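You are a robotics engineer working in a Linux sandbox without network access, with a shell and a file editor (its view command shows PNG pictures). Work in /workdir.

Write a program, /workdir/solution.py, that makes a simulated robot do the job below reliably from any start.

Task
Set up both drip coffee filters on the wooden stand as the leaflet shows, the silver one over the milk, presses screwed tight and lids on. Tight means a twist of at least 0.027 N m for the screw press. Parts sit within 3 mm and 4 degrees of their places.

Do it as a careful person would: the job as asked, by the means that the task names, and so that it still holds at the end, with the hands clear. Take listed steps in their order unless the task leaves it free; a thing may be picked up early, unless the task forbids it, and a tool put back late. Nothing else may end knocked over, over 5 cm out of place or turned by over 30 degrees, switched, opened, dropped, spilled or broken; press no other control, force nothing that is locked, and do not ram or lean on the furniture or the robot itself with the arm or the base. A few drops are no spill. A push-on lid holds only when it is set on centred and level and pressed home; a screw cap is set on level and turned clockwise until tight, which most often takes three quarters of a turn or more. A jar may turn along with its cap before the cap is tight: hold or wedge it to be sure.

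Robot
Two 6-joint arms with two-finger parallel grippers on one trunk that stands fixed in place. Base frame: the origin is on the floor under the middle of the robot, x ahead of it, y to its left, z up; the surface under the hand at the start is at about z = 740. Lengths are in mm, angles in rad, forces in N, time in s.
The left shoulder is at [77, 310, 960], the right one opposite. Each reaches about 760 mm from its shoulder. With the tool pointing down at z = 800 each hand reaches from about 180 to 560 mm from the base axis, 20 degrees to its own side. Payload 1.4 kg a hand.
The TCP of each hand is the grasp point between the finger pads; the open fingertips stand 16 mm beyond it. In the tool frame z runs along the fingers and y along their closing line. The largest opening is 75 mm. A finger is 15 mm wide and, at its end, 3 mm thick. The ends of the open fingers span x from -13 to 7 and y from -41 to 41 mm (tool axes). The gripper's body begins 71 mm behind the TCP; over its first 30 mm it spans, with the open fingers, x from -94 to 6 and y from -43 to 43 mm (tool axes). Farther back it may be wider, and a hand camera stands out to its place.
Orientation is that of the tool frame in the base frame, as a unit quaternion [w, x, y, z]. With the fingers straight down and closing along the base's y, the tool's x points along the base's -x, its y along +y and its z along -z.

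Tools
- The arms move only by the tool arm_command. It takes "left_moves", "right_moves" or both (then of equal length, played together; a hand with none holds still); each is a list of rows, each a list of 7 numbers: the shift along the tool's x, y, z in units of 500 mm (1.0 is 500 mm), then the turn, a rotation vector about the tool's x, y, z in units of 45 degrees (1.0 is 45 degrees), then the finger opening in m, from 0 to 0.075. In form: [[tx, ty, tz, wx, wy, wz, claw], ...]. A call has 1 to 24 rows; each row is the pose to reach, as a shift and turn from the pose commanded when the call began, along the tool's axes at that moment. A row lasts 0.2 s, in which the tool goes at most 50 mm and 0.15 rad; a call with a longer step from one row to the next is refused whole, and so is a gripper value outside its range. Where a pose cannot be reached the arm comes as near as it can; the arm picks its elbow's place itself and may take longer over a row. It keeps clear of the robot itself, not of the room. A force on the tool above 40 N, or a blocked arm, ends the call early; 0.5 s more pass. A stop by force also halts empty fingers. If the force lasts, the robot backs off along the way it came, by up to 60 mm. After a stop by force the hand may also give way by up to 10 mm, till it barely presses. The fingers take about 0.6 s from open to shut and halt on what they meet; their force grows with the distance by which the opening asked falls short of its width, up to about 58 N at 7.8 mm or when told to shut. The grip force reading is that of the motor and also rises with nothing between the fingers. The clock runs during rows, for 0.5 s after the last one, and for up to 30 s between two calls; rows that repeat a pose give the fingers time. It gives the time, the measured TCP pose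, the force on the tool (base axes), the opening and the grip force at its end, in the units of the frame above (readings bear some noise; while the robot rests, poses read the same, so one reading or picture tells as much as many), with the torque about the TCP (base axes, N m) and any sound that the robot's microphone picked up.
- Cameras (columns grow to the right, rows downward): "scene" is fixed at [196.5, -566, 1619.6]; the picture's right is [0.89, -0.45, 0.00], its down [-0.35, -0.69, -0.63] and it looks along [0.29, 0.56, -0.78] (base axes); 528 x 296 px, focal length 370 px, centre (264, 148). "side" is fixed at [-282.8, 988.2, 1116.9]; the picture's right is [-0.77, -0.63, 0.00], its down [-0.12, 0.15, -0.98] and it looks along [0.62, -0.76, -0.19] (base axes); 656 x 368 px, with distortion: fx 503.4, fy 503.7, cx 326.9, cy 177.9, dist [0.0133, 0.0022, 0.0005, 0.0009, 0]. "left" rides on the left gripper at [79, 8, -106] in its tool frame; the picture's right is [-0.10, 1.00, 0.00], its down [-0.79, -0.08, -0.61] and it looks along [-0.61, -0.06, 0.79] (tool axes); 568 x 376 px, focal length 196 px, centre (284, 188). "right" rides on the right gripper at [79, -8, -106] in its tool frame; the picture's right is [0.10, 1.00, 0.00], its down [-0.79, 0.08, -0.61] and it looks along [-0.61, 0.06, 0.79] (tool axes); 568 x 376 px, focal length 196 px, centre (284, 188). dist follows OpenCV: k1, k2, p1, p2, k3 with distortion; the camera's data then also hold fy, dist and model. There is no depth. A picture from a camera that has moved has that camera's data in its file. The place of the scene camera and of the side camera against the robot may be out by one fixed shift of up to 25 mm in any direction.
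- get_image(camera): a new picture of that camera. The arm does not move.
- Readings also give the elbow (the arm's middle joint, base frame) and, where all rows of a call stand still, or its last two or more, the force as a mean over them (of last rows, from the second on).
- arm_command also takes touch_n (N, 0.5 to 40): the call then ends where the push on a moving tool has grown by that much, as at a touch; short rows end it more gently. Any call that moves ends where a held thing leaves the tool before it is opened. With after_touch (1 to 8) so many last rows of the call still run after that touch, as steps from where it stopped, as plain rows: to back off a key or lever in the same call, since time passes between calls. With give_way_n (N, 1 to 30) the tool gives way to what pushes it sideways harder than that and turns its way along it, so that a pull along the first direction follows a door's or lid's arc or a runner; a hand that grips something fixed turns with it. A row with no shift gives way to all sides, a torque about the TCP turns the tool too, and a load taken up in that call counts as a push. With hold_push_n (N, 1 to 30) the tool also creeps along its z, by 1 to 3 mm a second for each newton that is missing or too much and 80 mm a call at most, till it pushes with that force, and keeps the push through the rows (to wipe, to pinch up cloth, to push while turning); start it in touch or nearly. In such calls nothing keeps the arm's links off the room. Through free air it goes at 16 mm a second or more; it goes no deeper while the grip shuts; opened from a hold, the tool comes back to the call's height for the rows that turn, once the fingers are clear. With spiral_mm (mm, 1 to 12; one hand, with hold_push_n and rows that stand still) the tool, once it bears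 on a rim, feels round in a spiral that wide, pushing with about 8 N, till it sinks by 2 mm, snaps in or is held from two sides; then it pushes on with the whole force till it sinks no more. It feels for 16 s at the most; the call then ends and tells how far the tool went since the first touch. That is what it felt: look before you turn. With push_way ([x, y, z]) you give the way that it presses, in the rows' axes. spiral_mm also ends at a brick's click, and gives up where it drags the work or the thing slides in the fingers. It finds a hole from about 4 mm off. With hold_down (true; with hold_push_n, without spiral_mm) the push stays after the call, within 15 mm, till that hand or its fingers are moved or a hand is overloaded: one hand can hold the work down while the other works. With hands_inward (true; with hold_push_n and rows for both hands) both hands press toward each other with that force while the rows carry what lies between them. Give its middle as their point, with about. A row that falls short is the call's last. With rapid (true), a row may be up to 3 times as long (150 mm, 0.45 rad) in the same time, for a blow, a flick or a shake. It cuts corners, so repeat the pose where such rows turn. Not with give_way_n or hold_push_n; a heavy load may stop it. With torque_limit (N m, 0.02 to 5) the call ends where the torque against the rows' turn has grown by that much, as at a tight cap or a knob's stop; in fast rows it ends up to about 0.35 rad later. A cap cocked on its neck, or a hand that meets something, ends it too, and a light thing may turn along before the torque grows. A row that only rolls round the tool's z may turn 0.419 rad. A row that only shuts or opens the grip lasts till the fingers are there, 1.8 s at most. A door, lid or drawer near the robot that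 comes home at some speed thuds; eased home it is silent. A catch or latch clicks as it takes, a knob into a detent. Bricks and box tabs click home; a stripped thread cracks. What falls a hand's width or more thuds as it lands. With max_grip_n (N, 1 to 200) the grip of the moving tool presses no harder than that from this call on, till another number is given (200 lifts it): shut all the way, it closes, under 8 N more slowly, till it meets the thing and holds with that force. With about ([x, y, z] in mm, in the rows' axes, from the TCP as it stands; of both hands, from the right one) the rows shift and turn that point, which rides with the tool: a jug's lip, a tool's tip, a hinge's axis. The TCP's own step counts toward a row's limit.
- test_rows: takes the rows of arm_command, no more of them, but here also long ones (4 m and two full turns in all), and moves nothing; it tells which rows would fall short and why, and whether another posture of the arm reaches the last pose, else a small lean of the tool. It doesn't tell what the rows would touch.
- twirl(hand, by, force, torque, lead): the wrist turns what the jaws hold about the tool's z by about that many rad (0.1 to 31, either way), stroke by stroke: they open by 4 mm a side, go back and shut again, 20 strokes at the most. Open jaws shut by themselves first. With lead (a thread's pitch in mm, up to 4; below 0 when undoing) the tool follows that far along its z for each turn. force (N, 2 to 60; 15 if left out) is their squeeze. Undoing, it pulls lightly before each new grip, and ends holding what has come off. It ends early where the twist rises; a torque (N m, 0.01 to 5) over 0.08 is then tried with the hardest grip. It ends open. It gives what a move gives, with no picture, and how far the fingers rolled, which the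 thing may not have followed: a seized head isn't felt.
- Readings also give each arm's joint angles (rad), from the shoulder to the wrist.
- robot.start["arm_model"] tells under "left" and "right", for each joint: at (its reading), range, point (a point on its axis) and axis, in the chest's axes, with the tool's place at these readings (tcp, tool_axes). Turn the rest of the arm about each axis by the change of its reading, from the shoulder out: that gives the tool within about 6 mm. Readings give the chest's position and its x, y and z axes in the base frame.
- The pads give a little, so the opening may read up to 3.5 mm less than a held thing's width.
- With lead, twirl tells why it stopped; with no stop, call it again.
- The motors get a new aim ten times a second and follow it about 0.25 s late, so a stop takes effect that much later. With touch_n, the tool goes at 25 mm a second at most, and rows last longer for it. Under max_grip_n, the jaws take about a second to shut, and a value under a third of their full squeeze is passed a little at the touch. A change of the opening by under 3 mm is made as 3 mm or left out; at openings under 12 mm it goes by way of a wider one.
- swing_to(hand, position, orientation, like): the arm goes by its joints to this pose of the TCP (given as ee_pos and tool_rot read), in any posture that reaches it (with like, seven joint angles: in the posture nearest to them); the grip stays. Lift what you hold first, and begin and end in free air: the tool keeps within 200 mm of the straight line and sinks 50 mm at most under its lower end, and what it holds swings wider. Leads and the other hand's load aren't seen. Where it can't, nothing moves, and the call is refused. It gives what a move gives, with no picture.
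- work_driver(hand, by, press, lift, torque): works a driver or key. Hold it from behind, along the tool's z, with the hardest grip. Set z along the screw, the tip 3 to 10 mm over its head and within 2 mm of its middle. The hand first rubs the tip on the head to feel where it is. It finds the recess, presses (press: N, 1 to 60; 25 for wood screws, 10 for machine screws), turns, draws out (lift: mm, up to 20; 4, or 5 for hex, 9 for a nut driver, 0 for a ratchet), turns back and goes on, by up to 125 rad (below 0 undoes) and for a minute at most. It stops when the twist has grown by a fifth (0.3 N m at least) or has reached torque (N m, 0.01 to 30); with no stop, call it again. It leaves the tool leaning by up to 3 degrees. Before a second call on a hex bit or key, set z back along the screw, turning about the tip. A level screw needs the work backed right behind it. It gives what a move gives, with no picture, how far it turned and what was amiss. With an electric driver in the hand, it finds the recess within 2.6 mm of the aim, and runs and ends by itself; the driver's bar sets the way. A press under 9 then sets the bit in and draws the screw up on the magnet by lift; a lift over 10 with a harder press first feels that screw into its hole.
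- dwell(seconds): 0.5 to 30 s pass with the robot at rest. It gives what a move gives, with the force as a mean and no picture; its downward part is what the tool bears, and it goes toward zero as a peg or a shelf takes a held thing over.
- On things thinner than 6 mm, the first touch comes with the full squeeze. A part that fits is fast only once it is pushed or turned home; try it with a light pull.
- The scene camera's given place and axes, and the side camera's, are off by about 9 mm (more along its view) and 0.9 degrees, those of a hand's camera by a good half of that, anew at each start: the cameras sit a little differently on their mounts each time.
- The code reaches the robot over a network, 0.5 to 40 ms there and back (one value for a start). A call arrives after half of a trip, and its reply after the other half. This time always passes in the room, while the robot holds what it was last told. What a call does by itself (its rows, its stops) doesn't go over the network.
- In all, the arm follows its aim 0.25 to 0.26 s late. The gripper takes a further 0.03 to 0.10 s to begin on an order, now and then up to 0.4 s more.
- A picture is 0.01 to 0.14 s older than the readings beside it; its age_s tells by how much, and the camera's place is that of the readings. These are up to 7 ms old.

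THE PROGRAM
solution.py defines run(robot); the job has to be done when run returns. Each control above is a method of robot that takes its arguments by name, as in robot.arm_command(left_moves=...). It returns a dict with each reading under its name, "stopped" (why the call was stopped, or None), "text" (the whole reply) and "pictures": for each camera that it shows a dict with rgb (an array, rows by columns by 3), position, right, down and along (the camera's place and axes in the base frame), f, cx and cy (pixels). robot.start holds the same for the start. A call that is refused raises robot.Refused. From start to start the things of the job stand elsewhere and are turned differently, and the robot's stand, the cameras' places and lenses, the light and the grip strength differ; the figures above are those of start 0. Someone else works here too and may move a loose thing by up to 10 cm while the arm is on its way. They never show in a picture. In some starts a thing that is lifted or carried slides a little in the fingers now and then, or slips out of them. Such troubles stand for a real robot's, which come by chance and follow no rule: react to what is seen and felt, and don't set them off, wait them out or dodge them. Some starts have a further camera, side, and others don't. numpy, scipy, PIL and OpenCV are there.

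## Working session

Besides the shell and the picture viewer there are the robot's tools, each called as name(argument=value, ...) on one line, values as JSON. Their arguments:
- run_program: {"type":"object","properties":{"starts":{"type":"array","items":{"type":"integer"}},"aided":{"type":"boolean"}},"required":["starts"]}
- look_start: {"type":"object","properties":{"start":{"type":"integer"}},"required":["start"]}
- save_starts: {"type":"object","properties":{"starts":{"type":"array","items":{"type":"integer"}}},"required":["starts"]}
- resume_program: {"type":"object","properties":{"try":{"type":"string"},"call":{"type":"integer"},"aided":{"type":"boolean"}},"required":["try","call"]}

Start 0 reads:
time_s: 0.0
left_ee_pos: [273.8, 445.9, 962.1]
left_tool_rot: [-0.005, -0.001, 1.0, 0.004]
left_contact_force: [-0.1, 0.7, 0.0]
left_wrist_torque: [0.01, -0.01, -0.02]
left_grip_width: 75.0
left_gripper_force: 0.0
left_joint angles: [-0.508, 0.099, 0.0, 1.794, 1.255, 1.583, -0.508]
left_elbow: [99.9, 322.0, 1223.1]
right_ee_pos: [248.8, -481.3, 962.7]
right_tool_rot: [-0.003, 0.002, 1.0, -0.003]
right_contact_force: [0.8, -0.2, -0.2]
right_wrist_torque: [0.0, -0.02, -0.01]
right_grip_width: 75.0
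right_gripper_force: 0.0
right_joint angles: [-0.656, 0.091, 0.0, 1.801, 1.25, 1.58, -0.653]
right_elbow: [94.9, -326.9, 1223.1]
chest position: [0.1, 0.1, 960.1]
chest axes: [[1.0, -0.0004, 0.0], [0.0004, 1.0, 0.0], [0.0, 0.0, 1.0]]
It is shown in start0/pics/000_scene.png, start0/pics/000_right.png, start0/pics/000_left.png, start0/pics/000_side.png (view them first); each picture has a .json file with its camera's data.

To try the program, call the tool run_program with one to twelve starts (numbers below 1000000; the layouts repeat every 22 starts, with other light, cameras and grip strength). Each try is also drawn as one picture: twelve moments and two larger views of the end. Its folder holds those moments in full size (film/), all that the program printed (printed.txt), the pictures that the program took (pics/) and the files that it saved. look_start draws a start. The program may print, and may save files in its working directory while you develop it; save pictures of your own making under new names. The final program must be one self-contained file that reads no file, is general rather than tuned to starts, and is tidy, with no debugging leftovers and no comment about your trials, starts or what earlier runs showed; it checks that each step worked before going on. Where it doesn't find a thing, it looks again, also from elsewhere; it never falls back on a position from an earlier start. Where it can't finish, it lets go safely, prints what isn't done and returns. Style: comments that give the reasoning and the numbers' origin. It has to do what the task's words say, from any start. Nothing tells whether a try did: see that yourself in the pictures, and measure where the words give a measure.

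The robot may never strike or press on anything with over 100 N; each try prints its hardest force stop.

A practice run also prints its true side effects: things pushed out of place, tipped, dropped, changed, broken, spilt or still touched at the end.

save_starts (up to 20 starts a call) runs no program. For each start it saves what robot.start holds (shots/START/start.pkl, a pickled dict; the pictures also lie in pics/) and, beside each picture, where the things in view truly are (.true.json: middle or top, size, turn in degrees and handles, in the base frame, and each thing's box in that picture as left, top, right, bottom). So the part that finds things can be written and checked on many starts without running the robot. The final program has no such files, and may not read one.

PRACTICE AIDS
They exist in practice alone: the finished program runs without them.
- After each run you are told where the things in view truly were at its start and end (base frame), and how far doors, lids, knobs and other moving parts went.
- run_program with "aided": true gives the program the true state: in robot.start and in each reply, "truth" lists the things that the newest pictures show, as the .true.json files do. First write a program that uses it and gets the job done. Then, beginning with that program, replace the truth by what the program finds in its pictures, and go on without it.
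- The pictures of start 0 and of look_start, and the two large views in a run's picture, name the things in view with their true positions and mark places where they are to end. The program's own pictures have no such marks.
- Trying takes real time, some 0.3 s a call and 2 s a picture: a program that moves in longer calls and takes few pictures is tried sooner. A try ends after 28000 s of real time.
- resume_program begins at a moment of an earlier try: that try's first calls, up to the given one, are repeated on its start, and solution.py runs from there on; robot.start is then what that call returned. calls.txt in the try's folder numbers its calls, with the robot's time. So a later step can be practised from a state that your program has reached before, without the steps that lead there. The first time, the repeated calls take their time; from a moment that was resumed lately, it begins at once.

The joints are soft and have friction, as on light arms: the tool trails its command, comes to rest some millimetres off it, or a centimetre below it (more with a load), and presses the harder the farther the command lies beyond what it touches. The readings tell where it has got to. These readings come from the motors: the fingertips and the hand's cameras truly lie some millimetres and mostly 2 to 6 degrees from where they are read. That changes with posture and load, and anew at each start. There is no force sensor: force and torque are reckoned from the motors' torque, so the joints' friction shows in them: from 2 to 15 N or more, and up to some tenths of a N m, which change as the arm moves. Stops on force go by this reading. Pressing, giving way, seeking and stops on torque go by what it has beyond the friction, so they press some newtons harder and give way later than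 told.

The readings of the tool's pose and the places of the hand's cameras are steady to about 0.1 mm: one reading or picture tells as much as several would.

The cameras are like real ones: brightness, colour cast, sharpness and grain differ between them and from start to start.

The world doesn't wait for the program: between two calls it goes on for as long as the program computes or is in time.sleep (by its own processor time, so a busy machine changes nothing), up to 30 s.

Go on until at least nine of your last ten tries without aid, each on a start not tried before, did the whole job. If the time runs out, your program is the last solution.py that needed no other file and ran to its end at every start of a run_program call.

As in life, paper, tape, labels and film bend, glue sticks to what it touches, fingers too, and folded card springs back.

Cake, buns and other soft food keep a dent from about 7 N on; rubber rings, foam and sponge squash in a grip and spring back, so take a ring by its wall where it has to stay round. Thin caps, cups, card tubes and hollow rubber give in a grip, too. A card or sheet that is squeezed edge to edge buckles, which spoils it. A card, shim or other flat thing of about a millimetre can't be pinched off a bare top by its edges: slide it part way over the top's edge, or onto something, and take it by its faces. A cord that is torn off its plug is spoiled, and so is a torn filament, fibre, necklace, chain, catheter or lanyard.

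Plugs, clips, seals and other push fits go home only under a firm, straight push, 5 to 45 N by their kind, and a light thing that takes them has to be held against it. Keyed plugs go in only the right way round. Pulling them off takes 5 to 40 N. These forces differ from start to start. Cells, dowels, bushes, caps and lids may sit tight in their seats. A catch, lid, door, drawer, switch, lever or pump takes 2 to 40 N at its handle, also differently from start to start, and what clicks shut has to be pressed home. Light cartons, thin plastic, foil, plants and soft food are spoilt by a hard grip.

```bash
cd /workdir; ls -laR . | head -60; cat start0/pics/*.json; nproc; free -g; python3 -V
```

```text
.:
total 16
drwxr-xr-x  4 agent agent 4096 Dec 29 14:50 .
drwxr-xr-x 22 root  root  4096 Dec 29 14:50 ..
drwxr-xr-x  2 agent agent 4096 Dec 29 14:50 pics
drwxr-xr-x  3 agent agent 4096 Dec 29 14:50 start0

./pics:
total 8
drwxr-xr-x 2 agent agent 4096 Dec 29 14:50 .
drwxr-xr-x 4 agent agent 4096 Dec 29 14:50 ..

./start0:
total 12
drwxr-xr-x 3 agent agent 4096 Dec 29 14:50 .
drwxr-xr-x 4 agent agent 4096 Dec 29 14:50 ..
drwxr-xr-x 2 agent agent 4096 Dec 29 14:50 pics

./start0/pics:
total 1208
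drwxr-xr-x 2 agent agent   4096 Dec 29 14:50 .
drwxr-xr-x 3 agent agent   4096 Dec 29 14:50 ..
-rw-r--r-- 1 agent agent    195 Jan  1  1970 000_left.json
-rw-r--r-- 1 agent agent 301424 Jan  1  1970 000_left.png
-rw-r--r-- 1 agent agent    198 Jan  1  1970 000_right.json
-rw-r--r-- 1 agent agent 275509 Jan  1  1970 000_right.png
-rw-r--r-- 1 agent agent    197 Jan  1  1970 000_scene.json
-rw-r--r-- 1 agent agent 246865 Jan  1  1970 000_scene.png
-rw-r--r-- 1 agent agent    273 Jan  1  1970 000_side.json
-rw-r--r-- 1 agent agent 380751 Jan  1  1970 000_side.png
{"position": [195.7, 452.5, 1069.2], "right": [0.0949, 0.9955, 0.0074], "down": [0.794, -0.0802, 0.6026], "along": [0.6004, -0.0513, -0.798], "f": 195.5, "cx": 284.0, "cy": 188.0, "age_s": 0.026}{"position": [170.6, -487.7, 1069.5], "right": [-0.0952, 0.9955, -0.0051], "down": [0.7906, 0.0787, 0.6072], "along": [0.6049, 0.0538, -0.7945], "f": 195.5, "cx": 284.0, "cy": 188.0, "age_s": 0.053}{"position": [196.5, -566.0, 1619.6], "right": [0.8912, -0.4535, 0.0], "down": [-0.3523, -0.6924, -0.6297], "along": [0.2856, 0.5612, -0.7769], "f": 369.5, "cx": 264.0, "cy": 148.0, "age_s": 0.031}{"position": [-282.8, 988.2, 1116.9], "right": [-0.774, -0.6332, 0.0], "down": [-0.1209, 0.1478, -0.9816], "along": [0.6215, -0.7598, -0.191], "f": 503.4, "cx": 326.9, "cy": 177.9, "fy": 503.7, "dist": [0.0133, 0.0022, 0.0005, 0.0009, 0], "model": "radial", "age_s": 0.032}2
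               total        used        free      shared  buff/cache   available
Mem:               3           0           3           0           0           3
Swap:              0           0           0
Python 3.13.15
```

View /workdir/start0/pics/000_scene.png

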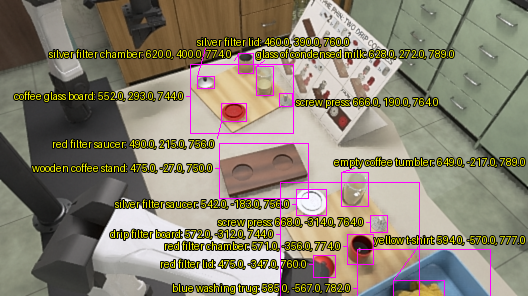

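View /workdir/start0/pics/000_right.png

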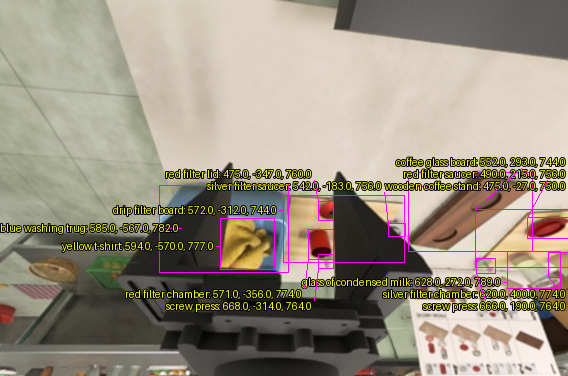

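View /workdir/start0/pics/000_left.png

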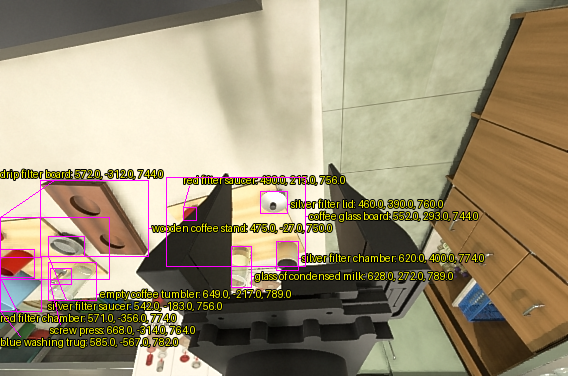

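View /workdir/start0/pics/000_side.png

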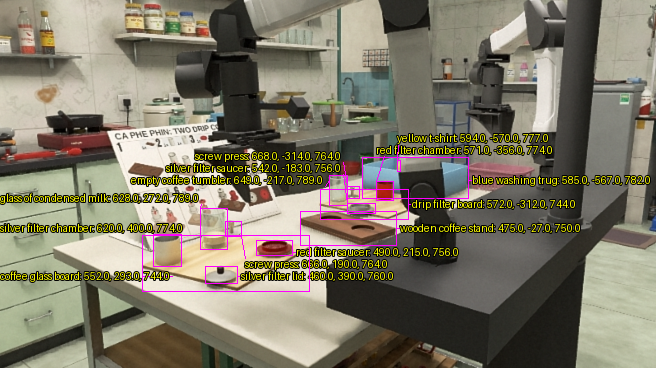

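save_starts(starts=[0,1,2,3,4,5,6,7,8,9,10,11,12,13,14,15,16,17,18,19])

```text
shots/0: start.pkl, pics/000_scene.true.json, pics/000_right.true.json, pics/000_left.true.json, pics/000_side.true.json
shots/1: start.pkl, pics/000_scene.true.json, pics/000_right.true.json, pics/000_left.true.json, pics/000_side.true.json
shots/2: start.pkl, pics/000_scene.true.json, pics/000_right.true.json, pics/000_left.true.json, pics/000_side.true.json
shots/3: start.pkl, pics/000_scene.true.json, pics/000_right.true.json, pics/000_left.true.json, pics/000_side.true.json
shots/4: start.pkl, pics/000_scene.true.json, pics/000_right.true.json, pics/000_left.true.json, pics/000_side.true.json
shots/5: start.pkl, pics/000_scene.true.json, pics/000_right.true.json, pics/000_left.true.json, pics/000_side.true.json
shots/6: start.pkl, pics/000_scene.true.json, pics/000_right.true.json, pics/000_left.true.json, pics/000_side.true.json
shots/7: start.pkl, pics/000_scene.true.json, pics/000_right.true.json, pics/000_left.true.json, pics/000_side.true.json
shots/8: start.pkl, pics/000_scene.true.json, pics/000_right.true.json, pics/000_left.true.json, pics/000_side.true.json
shots/9: start.pkl, pics/000_scene.true.json, pics/000_right.true.json, pics/000_left.true.json, pics/000_side.true.json
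shots/10: start.pkl, pics/000_scene.true.json, pics/000_right.true.json, pics/000_left.true.json, pics/000_side.true.json
shots/11: start.pkl, pics/000_scene.true.json, pics/000_right.true.json, pics/000_left.true.json, pics/000_side.true.json
shots/12: start.pkl, pics/000_scene.true.json, pics/000_right.true.json, pics/000_left.true.json, pics/000_side.true.json
shots/13: start.pkl, pics/000_scene.true.json, pics/000_right.true.json, pics/000_left.true.json, pics/000_side.true.json
shots/14: start.pkl, pics/000_scene.true.json, pics/000_right.true.json, pics/000_left.true.json, pics/000_side.true.json
shots/15: start.pkl, pics/000_scene.true.json, pics/000_right.true.json, pics/000_left.true.json, pics/000_side.true.json
shots/16: start.pkl, pics/000_scene.true.json, pics/000_right.true.json, pics/000_left.true.json, pics/000_side.true.json
shots/17: start.pkl, pics/000_scene.true.json, pics/000_right.true.json, pics/000_left.true.json, pics/000_side.true.json
shots/18: start.pkl, pics/000_scene.true.json, pics/000_right.true.json, pics/000_left.true.json, pics/000_side.true.json
shots/19: start.pkl, pics/000_scene.true.json, pics/000_right.true.json, pics/000_left.true.json, pics/000_side.true.json
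```

```bash
cd /workdir; ls -R shots | head -40; pip list 2>/dev/null
```

```text
shots:
0
1
10
11
12
13
14
15
16
17
18
19
2
3
4
5
6
7
8
9

shots/0:
pics
start.pkl

shots/0/pics:
000_left.json
000_left.png
000_left.true.json
000_right.json
000_right.png
000_right.true.json
000_scene.json
000_scene.png
000_scene.true.json
000_side.json
000_side.png
000_side.true.json
```

```bash
cd /workdir; cat shots/0/pics/000_scene.true.json; echo; python3 -c "
import pickle,numpy as np, scipy, cv2, PIL
print(np.__version__,scipy.__version__,cv2.__version__,PIL.__version__)
d=pickle.load(open('shots/0/start.pkl','rb'))
for k,v in d.items():
    if k=='pictures':
        for c,p in v.items(): print(c,{a:(b if a!='rgb' else b.shape) for a,b in p.items()})
    else: print(k,':',v)
"; python3 -c "import matplotlib; print(matplotlib.__version__)"; python3 -c "import torch"; python3 -c "import sklearn"; python3 -c "import numba"; which gcc cc g++
```

```text
{"time_s": 0.0, "things": [{"name": "wooden coffee stand", "centre": [475.0, -27.0, 750.0], "size": [230.0, 120.0, 21.0], "yaw": 171.0, "tilt": 0, "foot_top_z": [740.0, 761.0], "box": [219, 143, 308, 198]}, {"name": "glass of condensed milk", "centre": [628.0, 272.0, 789.0], "size": [56.0, 56.0, 82.0], "yaw": -165.0, "tilt": 0, "foot_top_z": [748.0, 830.0], "box": [256, 66, 273, 95]}, {"name": "silver filter saucer", "centre": [542.0, -183.0, 756.0], "size": [80.0, 80.0, 17.0], "yaw": 147.0, "tilt": 0, "foot_top_z": [748.0, 765.0], "box": [296, 189, 326, 215]}, {"name": "silver filter chamber", "centre": [620.0, 400.0, 774.0], "size": [52.0, 52.0, 52.0], "yaw": 61.0, "tilt": 0, "foot_top_z": [748.0, 800.0], "box": [238, 53, 253, 73]}, {"name": "silver filter lid", "centre": [460.0, 390.0, 760.0], "size": [58.0, 58.0, 25.0], "yaw": -117.0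, "tilt": 0, "foot_top_z": [748.0, 773.0], "box": [197, 76, 214, 88]}, {"name": "empty coffee tumbler", "centre": [649.0, -217.0, 789.0], "size": [56.0, 56.0, 82.0], "yaw": -23.0, "tilt": 0, "foot_top_z": [748.0, 830.0], "box": [341, 172, 368, 206]}, {"name": "red filter saucer", "centre": [490.0, 215.0, 756.0], "size": [80.0, 80.0, 17.0], "yaw": -79.0, "tilt": 0, "foot_top_z": [748.0, 765.0], "box": [221, 103, 246, 121]}, {"name": "red filter chamber", "centre": [571.0, -356.0, 774.0], "size": [52.0, 52.0, 52.0], "yaw": 41.0, "tilt": 0, "foot_top_z": [748.0, 800.0], "box": [347, 234, 373, 264]}, {"name": "red filter lid", "centre": [475.0, -347.0, 760.0], "size": [58.0, 58.0, 25.0], "yaw": -55.0, "tilt": 0, "foot_top_z": [748.0, 773.0], "box": [313, 255, 335, 277]}, {"name": "screw press", "centre": [666.0, 190.0, 764.0], "size": [44.0, 44.0, 33.0], "yaw": -105.0, "tilt": 0, "foot_top_z": [748.0, 781.0], "box": [279, 93, 292, 106]}, {"name": "screw press", "centre": [668.0, -314.0, 764.0], "size": [44.0, 44.0, 33.0], "yaw": -29.0, "tilt": 0, "foot_top_z": [748.0, 781.0], "box": [370, 215, 387, 232]}, {"name": "coffee glass board", "centre": [552.0, 293.0, 744.0], "size": [260.0, 250.0, 8.0], "yaw": -79.0, "tilt": 0, "foot_top_z": [740.0, 748.0], "box": [190, 64, 293, 133]}, {"name": "blue washing trug", "centre": [585.0, -567.0, 782.0], "size": [300.0, 235.0, 85.0], "yaw": 180.0, "tilt": 0, "foot_top_z": [740.0, 825.0], "box": [357, 249, 490, 296]}, {"name": "yellow t-shirt", "centre": [594.0, -570.0, 777.0], "corners": [[549.0, -669.0, 747.0], [694.0, -500.0, 748.0], [645.0, -469.0, 749.0], [476.0, -618.0, 753.0]], "top_z": 856.0, "own_corners": [[590.0, -491.0, 746.0], [598.0, -563.0, 746.0], [496.0, -619.0, 746.0], [671.0, -516.0, 746.0]], "lies_open": 0.21, "neck":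 [571.0, -654.0, 750.0], "box": [393, 280, 444, 296]}, {"name": "drip filter board", "centre": [572.0, -312.0, 744.0], "size": [260.0, 250.0, 8.0], "yaw": -90.0, "tilt": 0, "foot_top_z": [740.0, 748.0], "box": [280, 182, 419, 296]}]}
2.3.5 1.16.1 4.12.0 12.3.0
stopped : None
text : time_s: 0.0
left_ee_pos: [273.8, 445.9, 962.1]
left_tool_rot: [-0.005, -0.001, 1.0, 0.004]
left_contact_force: [-0.1, 0.7, 0.0]
left_wrist_torque: [0.01, -0.01, -0.02]
left_grip_width: 75.0
left_gripper_force: 0.0
left_joint angles: [-0.508, 0.099, 0.0, 1.794, 1.255, 1.583, -0.508]
left_elbow: [99.9, 322.0, 1223.1]
right_ee_pos: [248.8, -481.3, 962.7]
right_tool_rot: [-0.003, 0.002, 1.0, -0.003]
right_contact_force: [0.8, -0.2, -0.2]
right_wrist_torque: [0.0, -0.02, -0.01]
right_grip_width: 75.0
right_gripper_force: 0.0
right_joint angles: [-0.656, 0.091, 0.0, 1.801, 1.25, 1.58, -0.653]
right_elbow: [94.9, -326.9, 1223.1]
chest position: [0.1, 0.1, 960.1]
chest axes: [[1.0, -0.0004, 0.0], [0.0004, 1.0, 0.0], [0.0, 0.0, 1.0]]
time_s : 0.0
left_ee_pos : [273.8, 445.9, 962.1]
left_tool_rot : [-0.005, -0.001, 1.0, 0.004]
left_contact_force : [-0.1, 0.7, 0.0]
left_wrist_torque : [0.01, -0.01, -0.02]
left_grip_width : 75.0
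left_gripper_force : 0.0
left_joint angles : [-0.508, 0.099, 0.0, 1.794, 1.255, 1.583, -0.508]
left_elbow : [99.9, 322.0, 1223.1]
right_ee_pos : [248.8, -481.3, 962.7]
right_tool_rot : [-0.003, 0.002, 1.0, -0.003]
right_contact_force : [0.8, -0.2, -0.2]
right_wrist_torque : [0.0, -0.02, -0.01]
right_grip_width : 75.0
right_gripper_force : 0.0
right_joint angles : [-0.656, 0.091, 0.0, 1.801, 1.25, 1.58, -0.653]
right_elbow : [94.9, -326.9, 1223.1]
chest position : [0.1, 0.1, 960.1]
chest axes : [[1.0, -0.0004, 0.0], [0.0004, 1.0, 0.0], [0.0, 0.0, 1.0]]
scene {'position': array([ 196.5, -566. , 1619.6]), 'right': array([ 0.8912, -0.4535,  0.    ]), 'down': array([-0.3523, -0.6924, -0.6297]), 'along': array([ 0.2856,  0.5612, -0.7769]), 'f': 369.5, 'cx': 264.0, 'cy': 148.0, 'age_s': 0.031, 'rgb': (296, 528, 3)}
right {'position': array([ 170.6, -487.7, 1069.5]), 'right': array([-0.0952,  0.9955, -0.0051]), 'down': array([0.7906, 0.0787, 0.6072]), 'along': array([ 0.6049,  0.0538, -0.7945]), 'f': 195.5, 'cx': 284.0, 'cy': 188.0, 'age_s': 0.053, 'rgb': (376, 568, 3)}
left {'position': array([ 195.7,  452.5, 1069.2]), 'right': array([0.0949, 0.9955, 0.0074]), 'down': array([ 0.794 , -0.0802,  0.6026]), 'along': array([ 0.6004, -0.0513, -0.798 ]), 'f': 195.5, 'cx': 284.0, 'cy': 188.0, 'age_s': 0.026, 'rgb': (376, 568, 3)}
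side {'position': array([-282.8,  988.2, 1116.9]), 'right': array([-0.774 , -0.6332,  0.    ]), 'down': array([-0.1209,  0.1478, -0.9816]), 'along': array([ 0.6215, -0.7598, -0.191 ]), 'f': 503.4, 'cx': 326.9, 'cy': 177.9, 'fy': 503.7, 'dist': array([0.0133, 0.0022, 0.0005, 0.0009, 0.    ]), 'model': 'radial', 'age_s': 0.032, 'rgb': (368, 656, 3)}
arm_model : {'left': {'at': [-0.50876, 0.09931, 0.0, 1.79455, 1.25402, 1.58232, -0.50737], 'range': [[-2.58309, 3.01942], [-1.53589, 2.05949], [0.0, 0.0], [0.03491, 3.05433], [-1.53589, 1.53589], [0.03491, 3.10669], [-2.05949, 2.05949]], 'point': [[60.0, 300.0, -40.9], [77.5, 309.7, 0.0], [77.5, 309.7, 0.0], [100.3, 322.5, 262.7], [319.9, 444.9, 241.8], [353.9, 463.9, 167.6], [319.1, 444.9, 132.5]], 'axis': [[0.0, 0.0, -1.0], [-0.4871, 0.8734, 0.0], [0.0, 0.0, 0.0], [-0.4871, 0.8734, 0.0], [-0.4871, 0.8734, 0.0], [0.8733, 0.4871, -0.0064], [0.0111, -0.0069, 0.9999]], 'slides': [False, False, False, False, False, False, False], 'tcp': [273.6, 445.8, 2.0], 'tool_axes': [[-0.9999, -0.0013, 0.0111], [-0.0013, 1.0, 0.0069], [-0.0111, 0.0069, -0.9999]]}, 'right': {'at': [-0.65572, 0.09041, 0.0, 1.80118, 1.24983, 1.58005, -0.6524], 'range': [[-2.58309, 3.01942], [-1.53589, 2.05949], [0.0, 0.0], [0.03491, 3.05433], [-1.53589, 1.53589], [0.03491, 3.10669], [-2.05949, 2.05949]], 'point': [[60.0, -300.0, -40.9], [75.9, -312.2, 0.0], [75.9, -312.2, 0.0], [94.8, -326.7, 262.9], [294.0, -480.0, 242.6], [325.3, -504.1, 168.6], [293.8, -480.3, 133.3]], 'axis': [[0.0, 0.0, 1.0], [0.6098, 0.7926, 0.0], [0.0, 0.0, 0.0], [0.6098, 0.7926, 0.0], [0.6098, 0.7926, 0.0], [-0.7926, 0.6098, -0.0002], [-0.0054, -0.0074, -1.0]], 'slides': [False, False, False, False, False, False, False], 'tcp': [249.1, -481.1, 2.6], 'tool_axes': [[-1.0, 0.0034, 0.0054], [0.0034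, 1.0, -0.0074], [-0.0054, -0.0074, -1.0]]}}Traceback (most recent call last):
  File "<string>", line 1, in <module>
    import matplotlib; print(matplotlib.__version__)
    ^^^^^^^^^^^^^^^^^
ModuleNotFoundError: No module named 'matplotlib'
Traceback (most recent call last):
  File "<string>", line 1, in <module>
    import torch
ModuleNotFoundError: No module named 'torch'
Traceback (most recent call last):
  File "<string>", line 1, in <module>
    import sklearn
ModuleNotFoundError: No module named 'sklearn'
Traceback (most recent call last):
  File "<string>", line 1, in <module>
    import numba
ModuleNotFoundError: No module named 'numba'
which: no gcc in (/usr/local/sbin:/usr/local/bin:/usr/sbin:/usr/bin:/sbin:/bin)
which: no cc in (/usr/local/sbin:/usr/local/bin:/usr/sbin:/usr/bin:/sbin:/bin)
which: no g++ in (/usr/local/sbin:/usr/local/bin:/usr/sbin:/usr/bin:/sbin:/bin)
```

```bash
cd /workdir; mkdir -p dev; cat > dev/mont.py <<'E'
import sys, cv2, numpy as np
def mont(files, out, cols=3, scale=1.0):
    ims=[cv2.imread(f) for f in files]
    ims=[cv2.resize(i,None,fx=scale,fy=scale,interpolation=cv2.INTER_CUBIC) for i in ims]
    h=max(i.shape[0] for i in ims); w=max(i.shape[1] for i in ims)
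    rows=(len(ims)+cols-1)//cols
    M=np.zeros((rows*h,cols*w,3),np.uint8)
    for k,i in enumerate(ims):
        r,c=divmod(k,cols); M[r*h:r*h+i.shape[0],c*w:c*w+i.shape[1]]=i
        cv2.putText(M,files[k][-28:],(c*w+3,r*h+12),0,0.4,(0,255,255),1)
    cv2.imwrite(out,M)
if __name__=='__main__':
    mont(sys.argv[4:],sys.argv[1],int(sys.argv[2]),float(sys.argv[3]))
E
python3 dev/mont.py /tmp/a.png 3 1 $(for i in 0 1 2 3 4 5 6 7 8 9 10 11; do echo shots/$i/pics/000_scene.png; done)
python3 dev/mont.py /tmp/b.png 1 3 shots/0/pics/000_side.png
python3 dev/mont.py /tmp/c.png 1 3 shots/0/pics/000_scene.png
python3 - <<'E'
import json
for s in range(20):
    th={}
    for c in ['scene','left','right','side']:
        for i,t in enumerate(json.load(open(f'/workdir/shots/{s}/pics/000_{c}.true.json'))['things']):
            th[(t['name'],tuple(t['centre']))]=t
    print('--',s)
    for k,t in th.items(): print('  ',t['name'],t['centre'],t.get('size'),t.get('yaw'),t.get('foot_top_z')) if s<4 or 'stand' in t['name'] else None
E
```

```text
-- 0
   wooden coffee stand [475.0, -27.0, 750.0] [230.0, 120.0, 21.0] 171.0 [740.0, 761.0]
   glass of condensed milk [628.0, 272.0, 789.0] [56.0, 56.0, 82.0] -165.0 [748.0, 830.0]
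   silver filter saucer [542.0, -183.0, 756.0] [80.0, 80.0, 17.0] 147.0 [748.0, 765.0]
   silver filter chamber [620.0, 400.0, 774.0] [52.0, 52.0, 52.0] 61.0 [748.0, 800.0]
   silver filter lid [460.0, 390.0, 760.0] [58.0, 58.0, 25.0] -117.0 [748.0, 773.0]
   empty coffee tumbler [649.0, -217.0, 789.0] [56.0, 56.0, 82.0] -23.0 [748.0, 830.0]
   red filter saucer [490.0, 215.0, 756.0] [80.0, 80.0, 17.0] -79.0 [748.0, 765.0]
   red filter chamber [571.0, -356.0, 774.0] [52.0, 52.0, 52.0] 41.0 [748.0, 800.0]
   red filter lid [475.0, -347.0, 760.0] [58.0, 58.0, 25.0] -55.0 [748.0, 773.0]
   screw press [666.0, 190.0, 764.0] [44.0, 44.0, 33.0] -105.0 [748.0, 781.0]
   screw press [668.0, -314.0, 764.0] [44.0, 44.0, 33.0] -29.0 [748.0, 781.0]
   coffee glass board [552.0, 293.0, 744.0] [260.0, 250.0, 8.0] -79.0 [740.0, 748.0]
   blue washing trug [585.0, -567.0, 782.0] [300.0, 235.0, 85.0] 180.0 [740.0, 825.0]
   yellow t-shirt [594.0, -570.0, 777.0] None None None
   drip filter board [572.0, -312.0, 744.0] [260.0, 250.0, 8.0] -90.0 [740.0, 748.0]
-- 1
   wooden coffee stand [457.0, 56.0, 750.0] [230.0, 120.0, 21.0] 55.0 [740.0, 761.0]
   glass of condensed milk [665.0, 315.0, 789.0] [56.0, 56.0, 82.0] -163.0 [748.0, 830.0]
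   silver filter saucer [439.0, -211.0, 754.0] [80.0, 80.0, 17.0] -140.0 [730.0, 779.0]
   silver filter chamber [622.0, 427.0, 774.0] [52.0, 52.0, 52.0] -179.0 [748.0, 800.0]
   silver filter lid [540.0, 275.0, 760.0] [58.0, 58.0, 25.0] -120.0 [748.0, 773.0]
   empty coffee tumbler [649.0, -263.0, 789.0] [56.0, 56.0, 82.0] -65.0 [748.0, 830.0]
   red filter saucer [439.0, 311.0, 754.0] [80.0, 80.0, 17.0] 10.0 [733.0, 776.0]
   red filter chamber [565.0, -172.0, 774.0] [52.0, 52.0, 52.0] 42.0 [748.0, 800.0]
   red filter lid [481.0, -345.0, 760.0] [58.0, 58.0, 25.0] 149.0 [748.0, 773.0]
   screw press [491.0, 439.0, 764.0] [44.0, 44.0, 33.0] -171.0 [748.0, 781.0]
   screw press [649.0, -174.0, 764.0] [44.0, 44.0, 33.0] 69.0 [748.0, 781.0]
   blue washing trug [585.0, -517.0, 782.0] [300.0, 235.0, 85.0] 180.0 [740.0, 825.0]
   yellow t-shirt [594.0, -520.0, 777.0] None None None
   coffee glass board [572.0, 350.0, 744.0] [260.0, 250.0, 8.0] -90.0 [740.0, 748.0]
   drip filter board [572.0, -262.0, 744.0] [260.0, 250.0, 8.0] -90.0 [740.0, 748.0]
-- 2
   wooden coffee stand [549.0, -19.0, 750.0] [230.0, 120.0, 21.0] -176.0 [740.0, 761.0]
   glass of condensed milk [647.0, 200.0, 789.0] [56.0, 56.0, 82.0] -143.0 [748.0, 830.0]
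   silver filter saucer [532.0, -172.0, 754.0] [80.0, 80.0, 17.0] -101.0 [733.0, 775.0]
   silver filter chamber [642.0, 442.0, 771.0] [52.0, 52.0, 52.0] 109.0 [738.0, 805.0]
   silver filter lid [520.0, 438.0, 759.0] [58.0, 58.0, 25.0] 155.0 [735.0, 783.0]
   empty coffee tumbler [628.0, -211.0, 789.0] [56.0, 56.0, 82.0] 164.0 [748.0, 830.0]
   red filter saucer [461.0, 299.0, 756.0] [80.0, 80.0, 17.0] 58.0 [748.0, 765.0]
   red filter chamber [638.0, -407.0, 774.0] [52.0, 52.0, 52.0] -180.0 [748.0, 800.0]
   red filter lid [501.0, -363.0, 760.0] [58.0, 58.0, 25.0] 164.0 [748.0, 773.0]
   screw press [488.0, 199.0, 764.0] [44.0, 44.0, 33.0] -9.0 [748.0, 781.0]
   screw press [572.0, -312.0, 764.0] [44.0, 44.0, 33.0] -90.0 [748.0, 781.0]
   blue washing trug [585.0, -567.0, 782.0] [300.0, 235.0, 85.0] 180.0 [740.0, 825.0]
   yellow t-shirt [594.0, -570.0, 777.0] None None None
   coffee glass board [579.0, 299.0, 744.0] [260.0, 250.0, 8.0] -91.0 [740.0, 748.0]
   drip filter board [572.0, -312.0, 744.0] [260.0, 250.0, 8.0] -90.0 [740.0, 748.0]
-- 3
   wooden coffee stand [489.0, 55.0, 750.0] [230.0, 120.0, 21.0] -167.0 [740.0, 761.0]
   glass of condensed milk [665.0, 300.0, 789.0] [56.0, 56.0, 82.0] -163.0 [748.0, 830.0]
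   silver filter saucer [522.0, -145.0, 756.0] [80.0, 80.0, 17.0] -18.0 [748.0, 765.0]
   silver filter chamber [599.0, 476.0, 772.0] [52.0, 52.0, 52.0] -127.0 [737.0, 807.0]
   silver filter lid [448.0, 462.0, 759.0] [58.0, 58.0, 25.0] 69.0 [735.0, 782.0]
   empty coffee tumbler [710.0, -179.0, 787.0] [56.0, 56.0, 82.0] -104.0 [738.0, 836.0]
   red filter saucer [453.0, 335.0, 756.0] [80.0, 80.0, 17.0] 148.0 [748.0, 765.0]
   red filter chamber [666.0, -342.0, 774.0] [52.0, 52.0, 52.0] 90.0 [748.0, 800.0]
   red filter lid [560.0, -257.0, 760.0] [58.0, 58.0, 25.0] -118.0 [748.0, 773.0]
   screw press [655.0, 385.0, 764.0] [44.0, 44.0, 33.0] -78.0 [748.0, 781.0]
   screw press [647.0, -261.0, 764.0] [44.0, 44.0, 33.0] -100.0 [748.0, 781.0]
   yellow t-shirt [594.0, -520.0, 777.0] None None None
   blue washing trug [585.0, -517.0, 782.0] [300.0, 235.0, 85.0] 180.0 [740.0, 825.0]
   drip filter board [572.0, -262.0, 744.0] [260.0, 250.0, 8.0] -90.0 [740.0, 748.0]
   coffee glass board [561.0, 337.0, 744.0] [260.0, 250.0, 8.0] -93.0 [740.0, 748.0]
-- 4
   wooden coffee stand [558.0, -4.0, 750.0] [230.0, 120.0, 21.0] 56.0 [740.0, 761.0]
-- 5
   wooden coffee stand [462.0, -34.0, 750.0] [230.0, 120.0, 21.0] 81.0 [740.0, 761.0]
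-- 6
   wooden coffee stand [508.0, 31.0, 750.0] [230.0, 120.0, 21.0] 89.0 [740.0, 761.0]
-- 7
   wooden coffee stand [462.0, 29.0, 750.0] [230.0, 120.0, 21.0] 15.0 [740.0, 761.0]
-- 8
   wooden coffee stand [462.0, 62.0, 750.0] [230.0, 120.0, 21.0] -89.0 [740.0, 761.0]
-- 9
   wooden coffee stand [488.0, 7.0, 750.0] [230.0, 120.0, 21.0] 168.0 [740.0, 761.0]
-- 10
   wooden coffee stand [509.0, -72.0, 750.0] [230.0, 120.0, 21.0] -149.0 [740.0, 761.0]
-- 11
   wooden coffee stand [495.0, -15.0, 750.0] [230.0, 120.0, 21.0] -158.0 [740.0, 761.0]
-- 12
   wooden coffee stand [527.0, -26.0, 750.0] [230.0, 120.0, 21.0] 156.0 [740.0, 761.0]
-- 13
   wooden coffee stand [531.0, 34.0, 750.0] [230.0, 120.0, 21.0] 59.0 [740.0, 761.0]
-- 14
   wooden coffee stand [530.0, 25.0, 750.0] [230.0, 120.0, 21.0] -77.0 [740.0, 761.0]
-- 15
   wooden coffee stand [456.0, 5.0, 750.0] [230.0, 120.0, 21.0] -69.0 [740.0, 761.0]
-- 16
   wooden coffee stand [506.0, -94.0, 750.0] [230.0, 120.0, 21.0] -15.0 [740.0, 761.0]
-- 17
   wooden coffee stand [489.0, -51.0, 750.0] [230.0, 120.0, 21.0] 159.0 [740.0, 761.0]
-- 18
   wooden coffee stand [454.0, 15.0, 750.0] [230.0, 120.0, 21.0] 120.0 [740.0, 761.0]
-- 19
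   wooden coffee stand [500.0, 31.0, 750.0] [230.0, 120.0, 21.0] 107.0 [740.0, 761.0]
```

View /tmp/a.png

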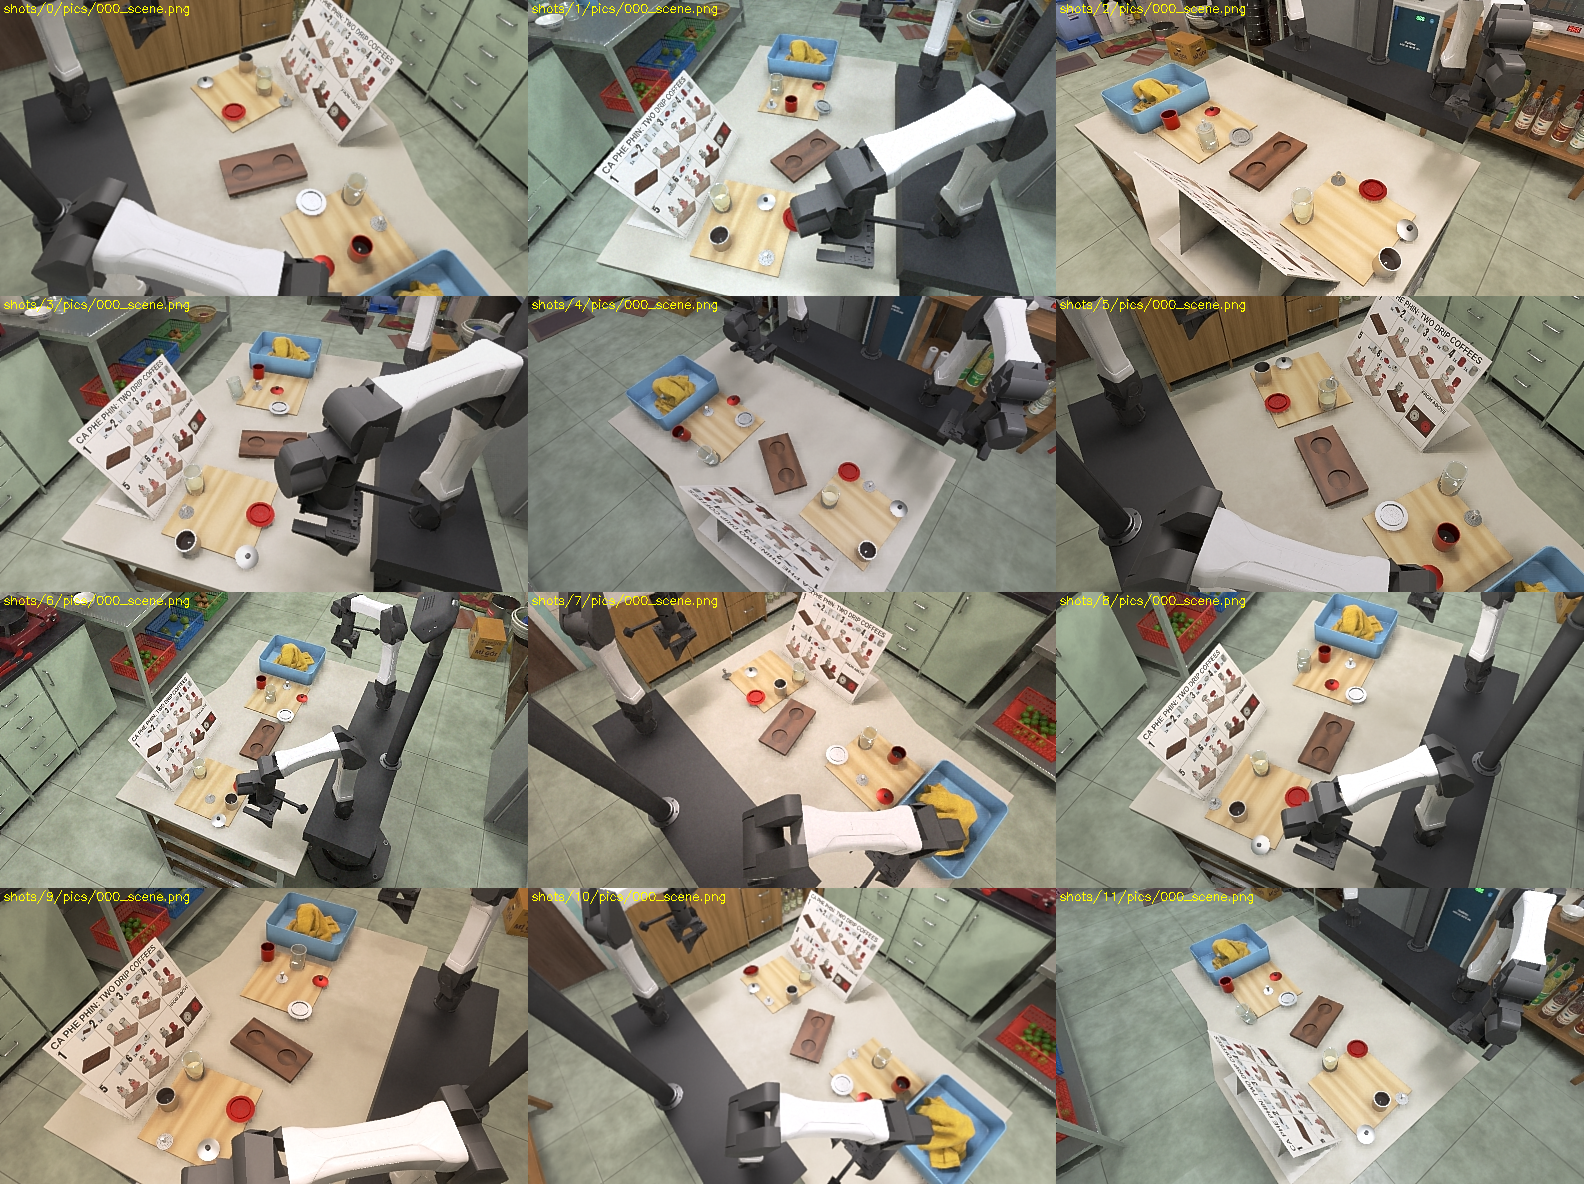

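View /tmp/b.png

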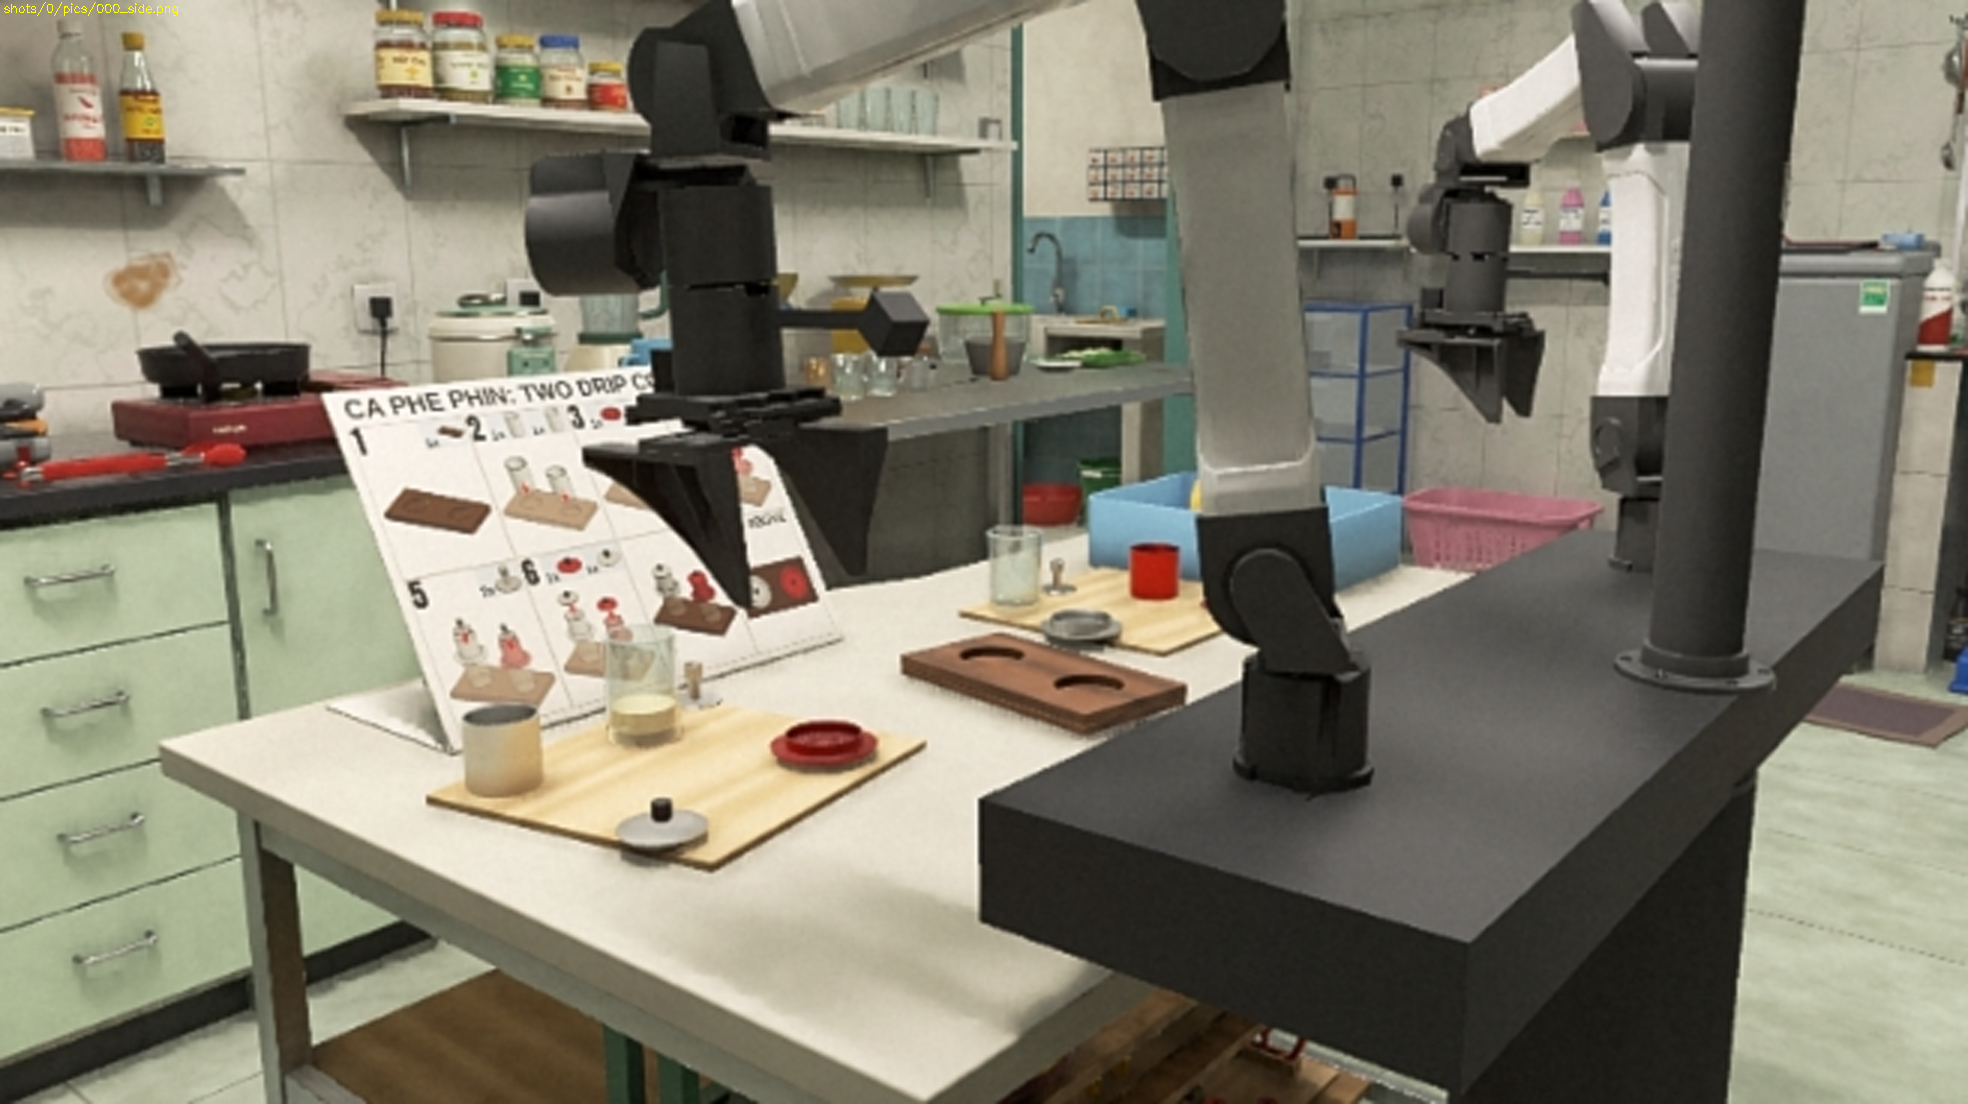

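View /tmp/c.png

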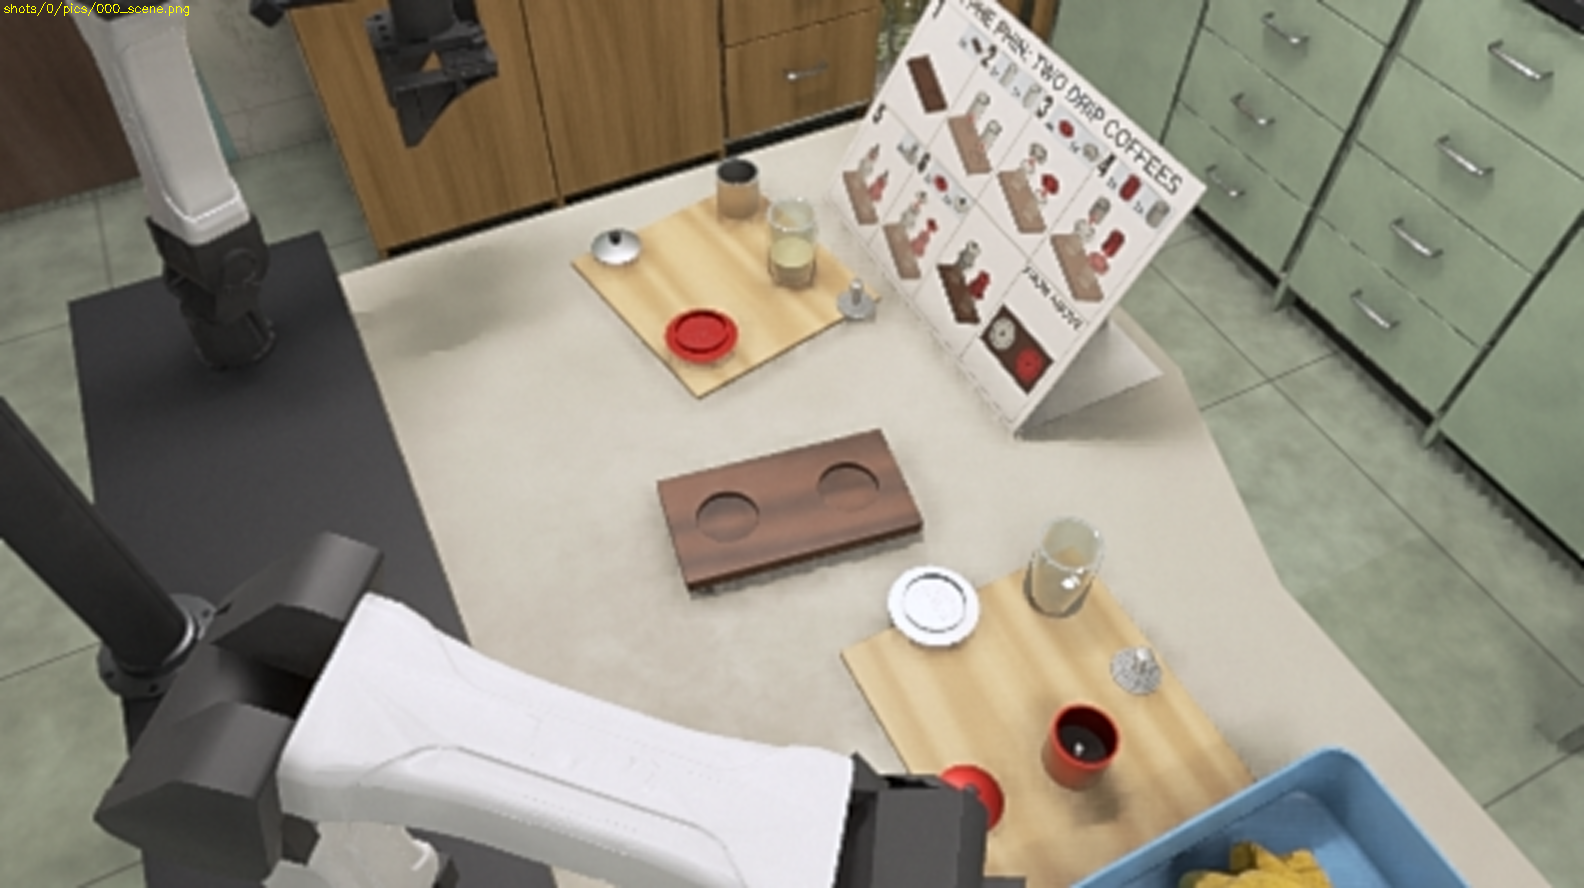

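save_starts(starts=[20,21,22,23,24,25,26,27,28,29,30,31,32,33,34,35,36,37,38,39])

```text
shots/20: start.pkl, pics/000_scene.true.json, pics/000_right.true.json, pics/000_left.true.json, pics/000_side.true.json
shots/21: start.pkl, pics/000_scene.true.json, pics/000_right.true.json, pics/000_left.true.json, pics/000_side.true.json
shots/22: start.pkl, pics/000_scene.true.json, pics/000_right.true.json, pics/000_left.true.json, pics/000_side.true.json
shots/23: start.pkl, pics/000_scene.true.json, pics/000_right.true.json, pics/000_left.true.json, pics/000_side.true.json
shots/24: start.pkl, pics/000_scene.true.json, pics/000_right.true.json, pics/000_left.true.json, pics/000_side.true.json
shots/25: start.pkl, pics/000_scene.true.json, pics/000_right.true.json, pics/000_left.true.json, pics/000_side.true.json
shots/26: start.pkl, pics/000_scene.true.json, pics/000_right.true.json, pics/000_left.true.json, pics/000_side.true.json
shots/27: start.pkl, pics/000_scene.true.json, pics/000_right.true.json, pics/000_left.true.json, pics/000_side.true.json
shots/28: start.pkl, pics/000_scene.true.json, pics/000_right.true.json, pics/000_left.true.json, pics/000_side.true.json
shots/29: start.pkl, pics/000_scene.true.json, pics/000_right.true.json, pics/000_left.true.json, pics/000_side.true.json
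shots/30: start.pkl, pics/000_scene.true.json, pics/000_right.true.json, pics/000_left.true.json, pics/000_side.true.json
shots/31: start.pkl, pics/000_scene.true.json, pics/000_right.true.json, pics/000_left.true.json, pics/000_side.true.json
shots/32: start.pkl, pics/000_scene.true.json, pics/000_right.true.json, pics/000_left.true.json, pics/000_side.true.json
shots/33: start.pkl, pics/000_scene.true.json, pics/000_right.true.json, pics/000_left.true.json, pics/000_side.true.json
shots/34: start.pkl, pics/000_scene.true.json, pics/000_right.true.json, pics/000_left.true.json, pics/000_side.true.json
shots/35: start.pkl, pics/000_scene.true.json, pics/000_right.true.json, pics/000_left.true.json, pics/000_side.true.json
shots/36: start.pkl, pics/000_scene.true.json, pics/000_right.true.json, pics/000_left.true.json, pics/000_side.true.json
shots/37: start.pkl, pics/000_scene.true.json, pics/000_right.true.json, pics/000_left.true.json, pics/000_side.true.json
shots/38: start.pkl, pics/000_scene.true.json, pics/000_right.true.json, pics/000_left.true.json, pics/000_side.true.json
shots/39: start.pkl, pics/000_scene.true.json, pics/000_right.true.json, pics/000_left.true.json, pics/000_side.true.json
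```

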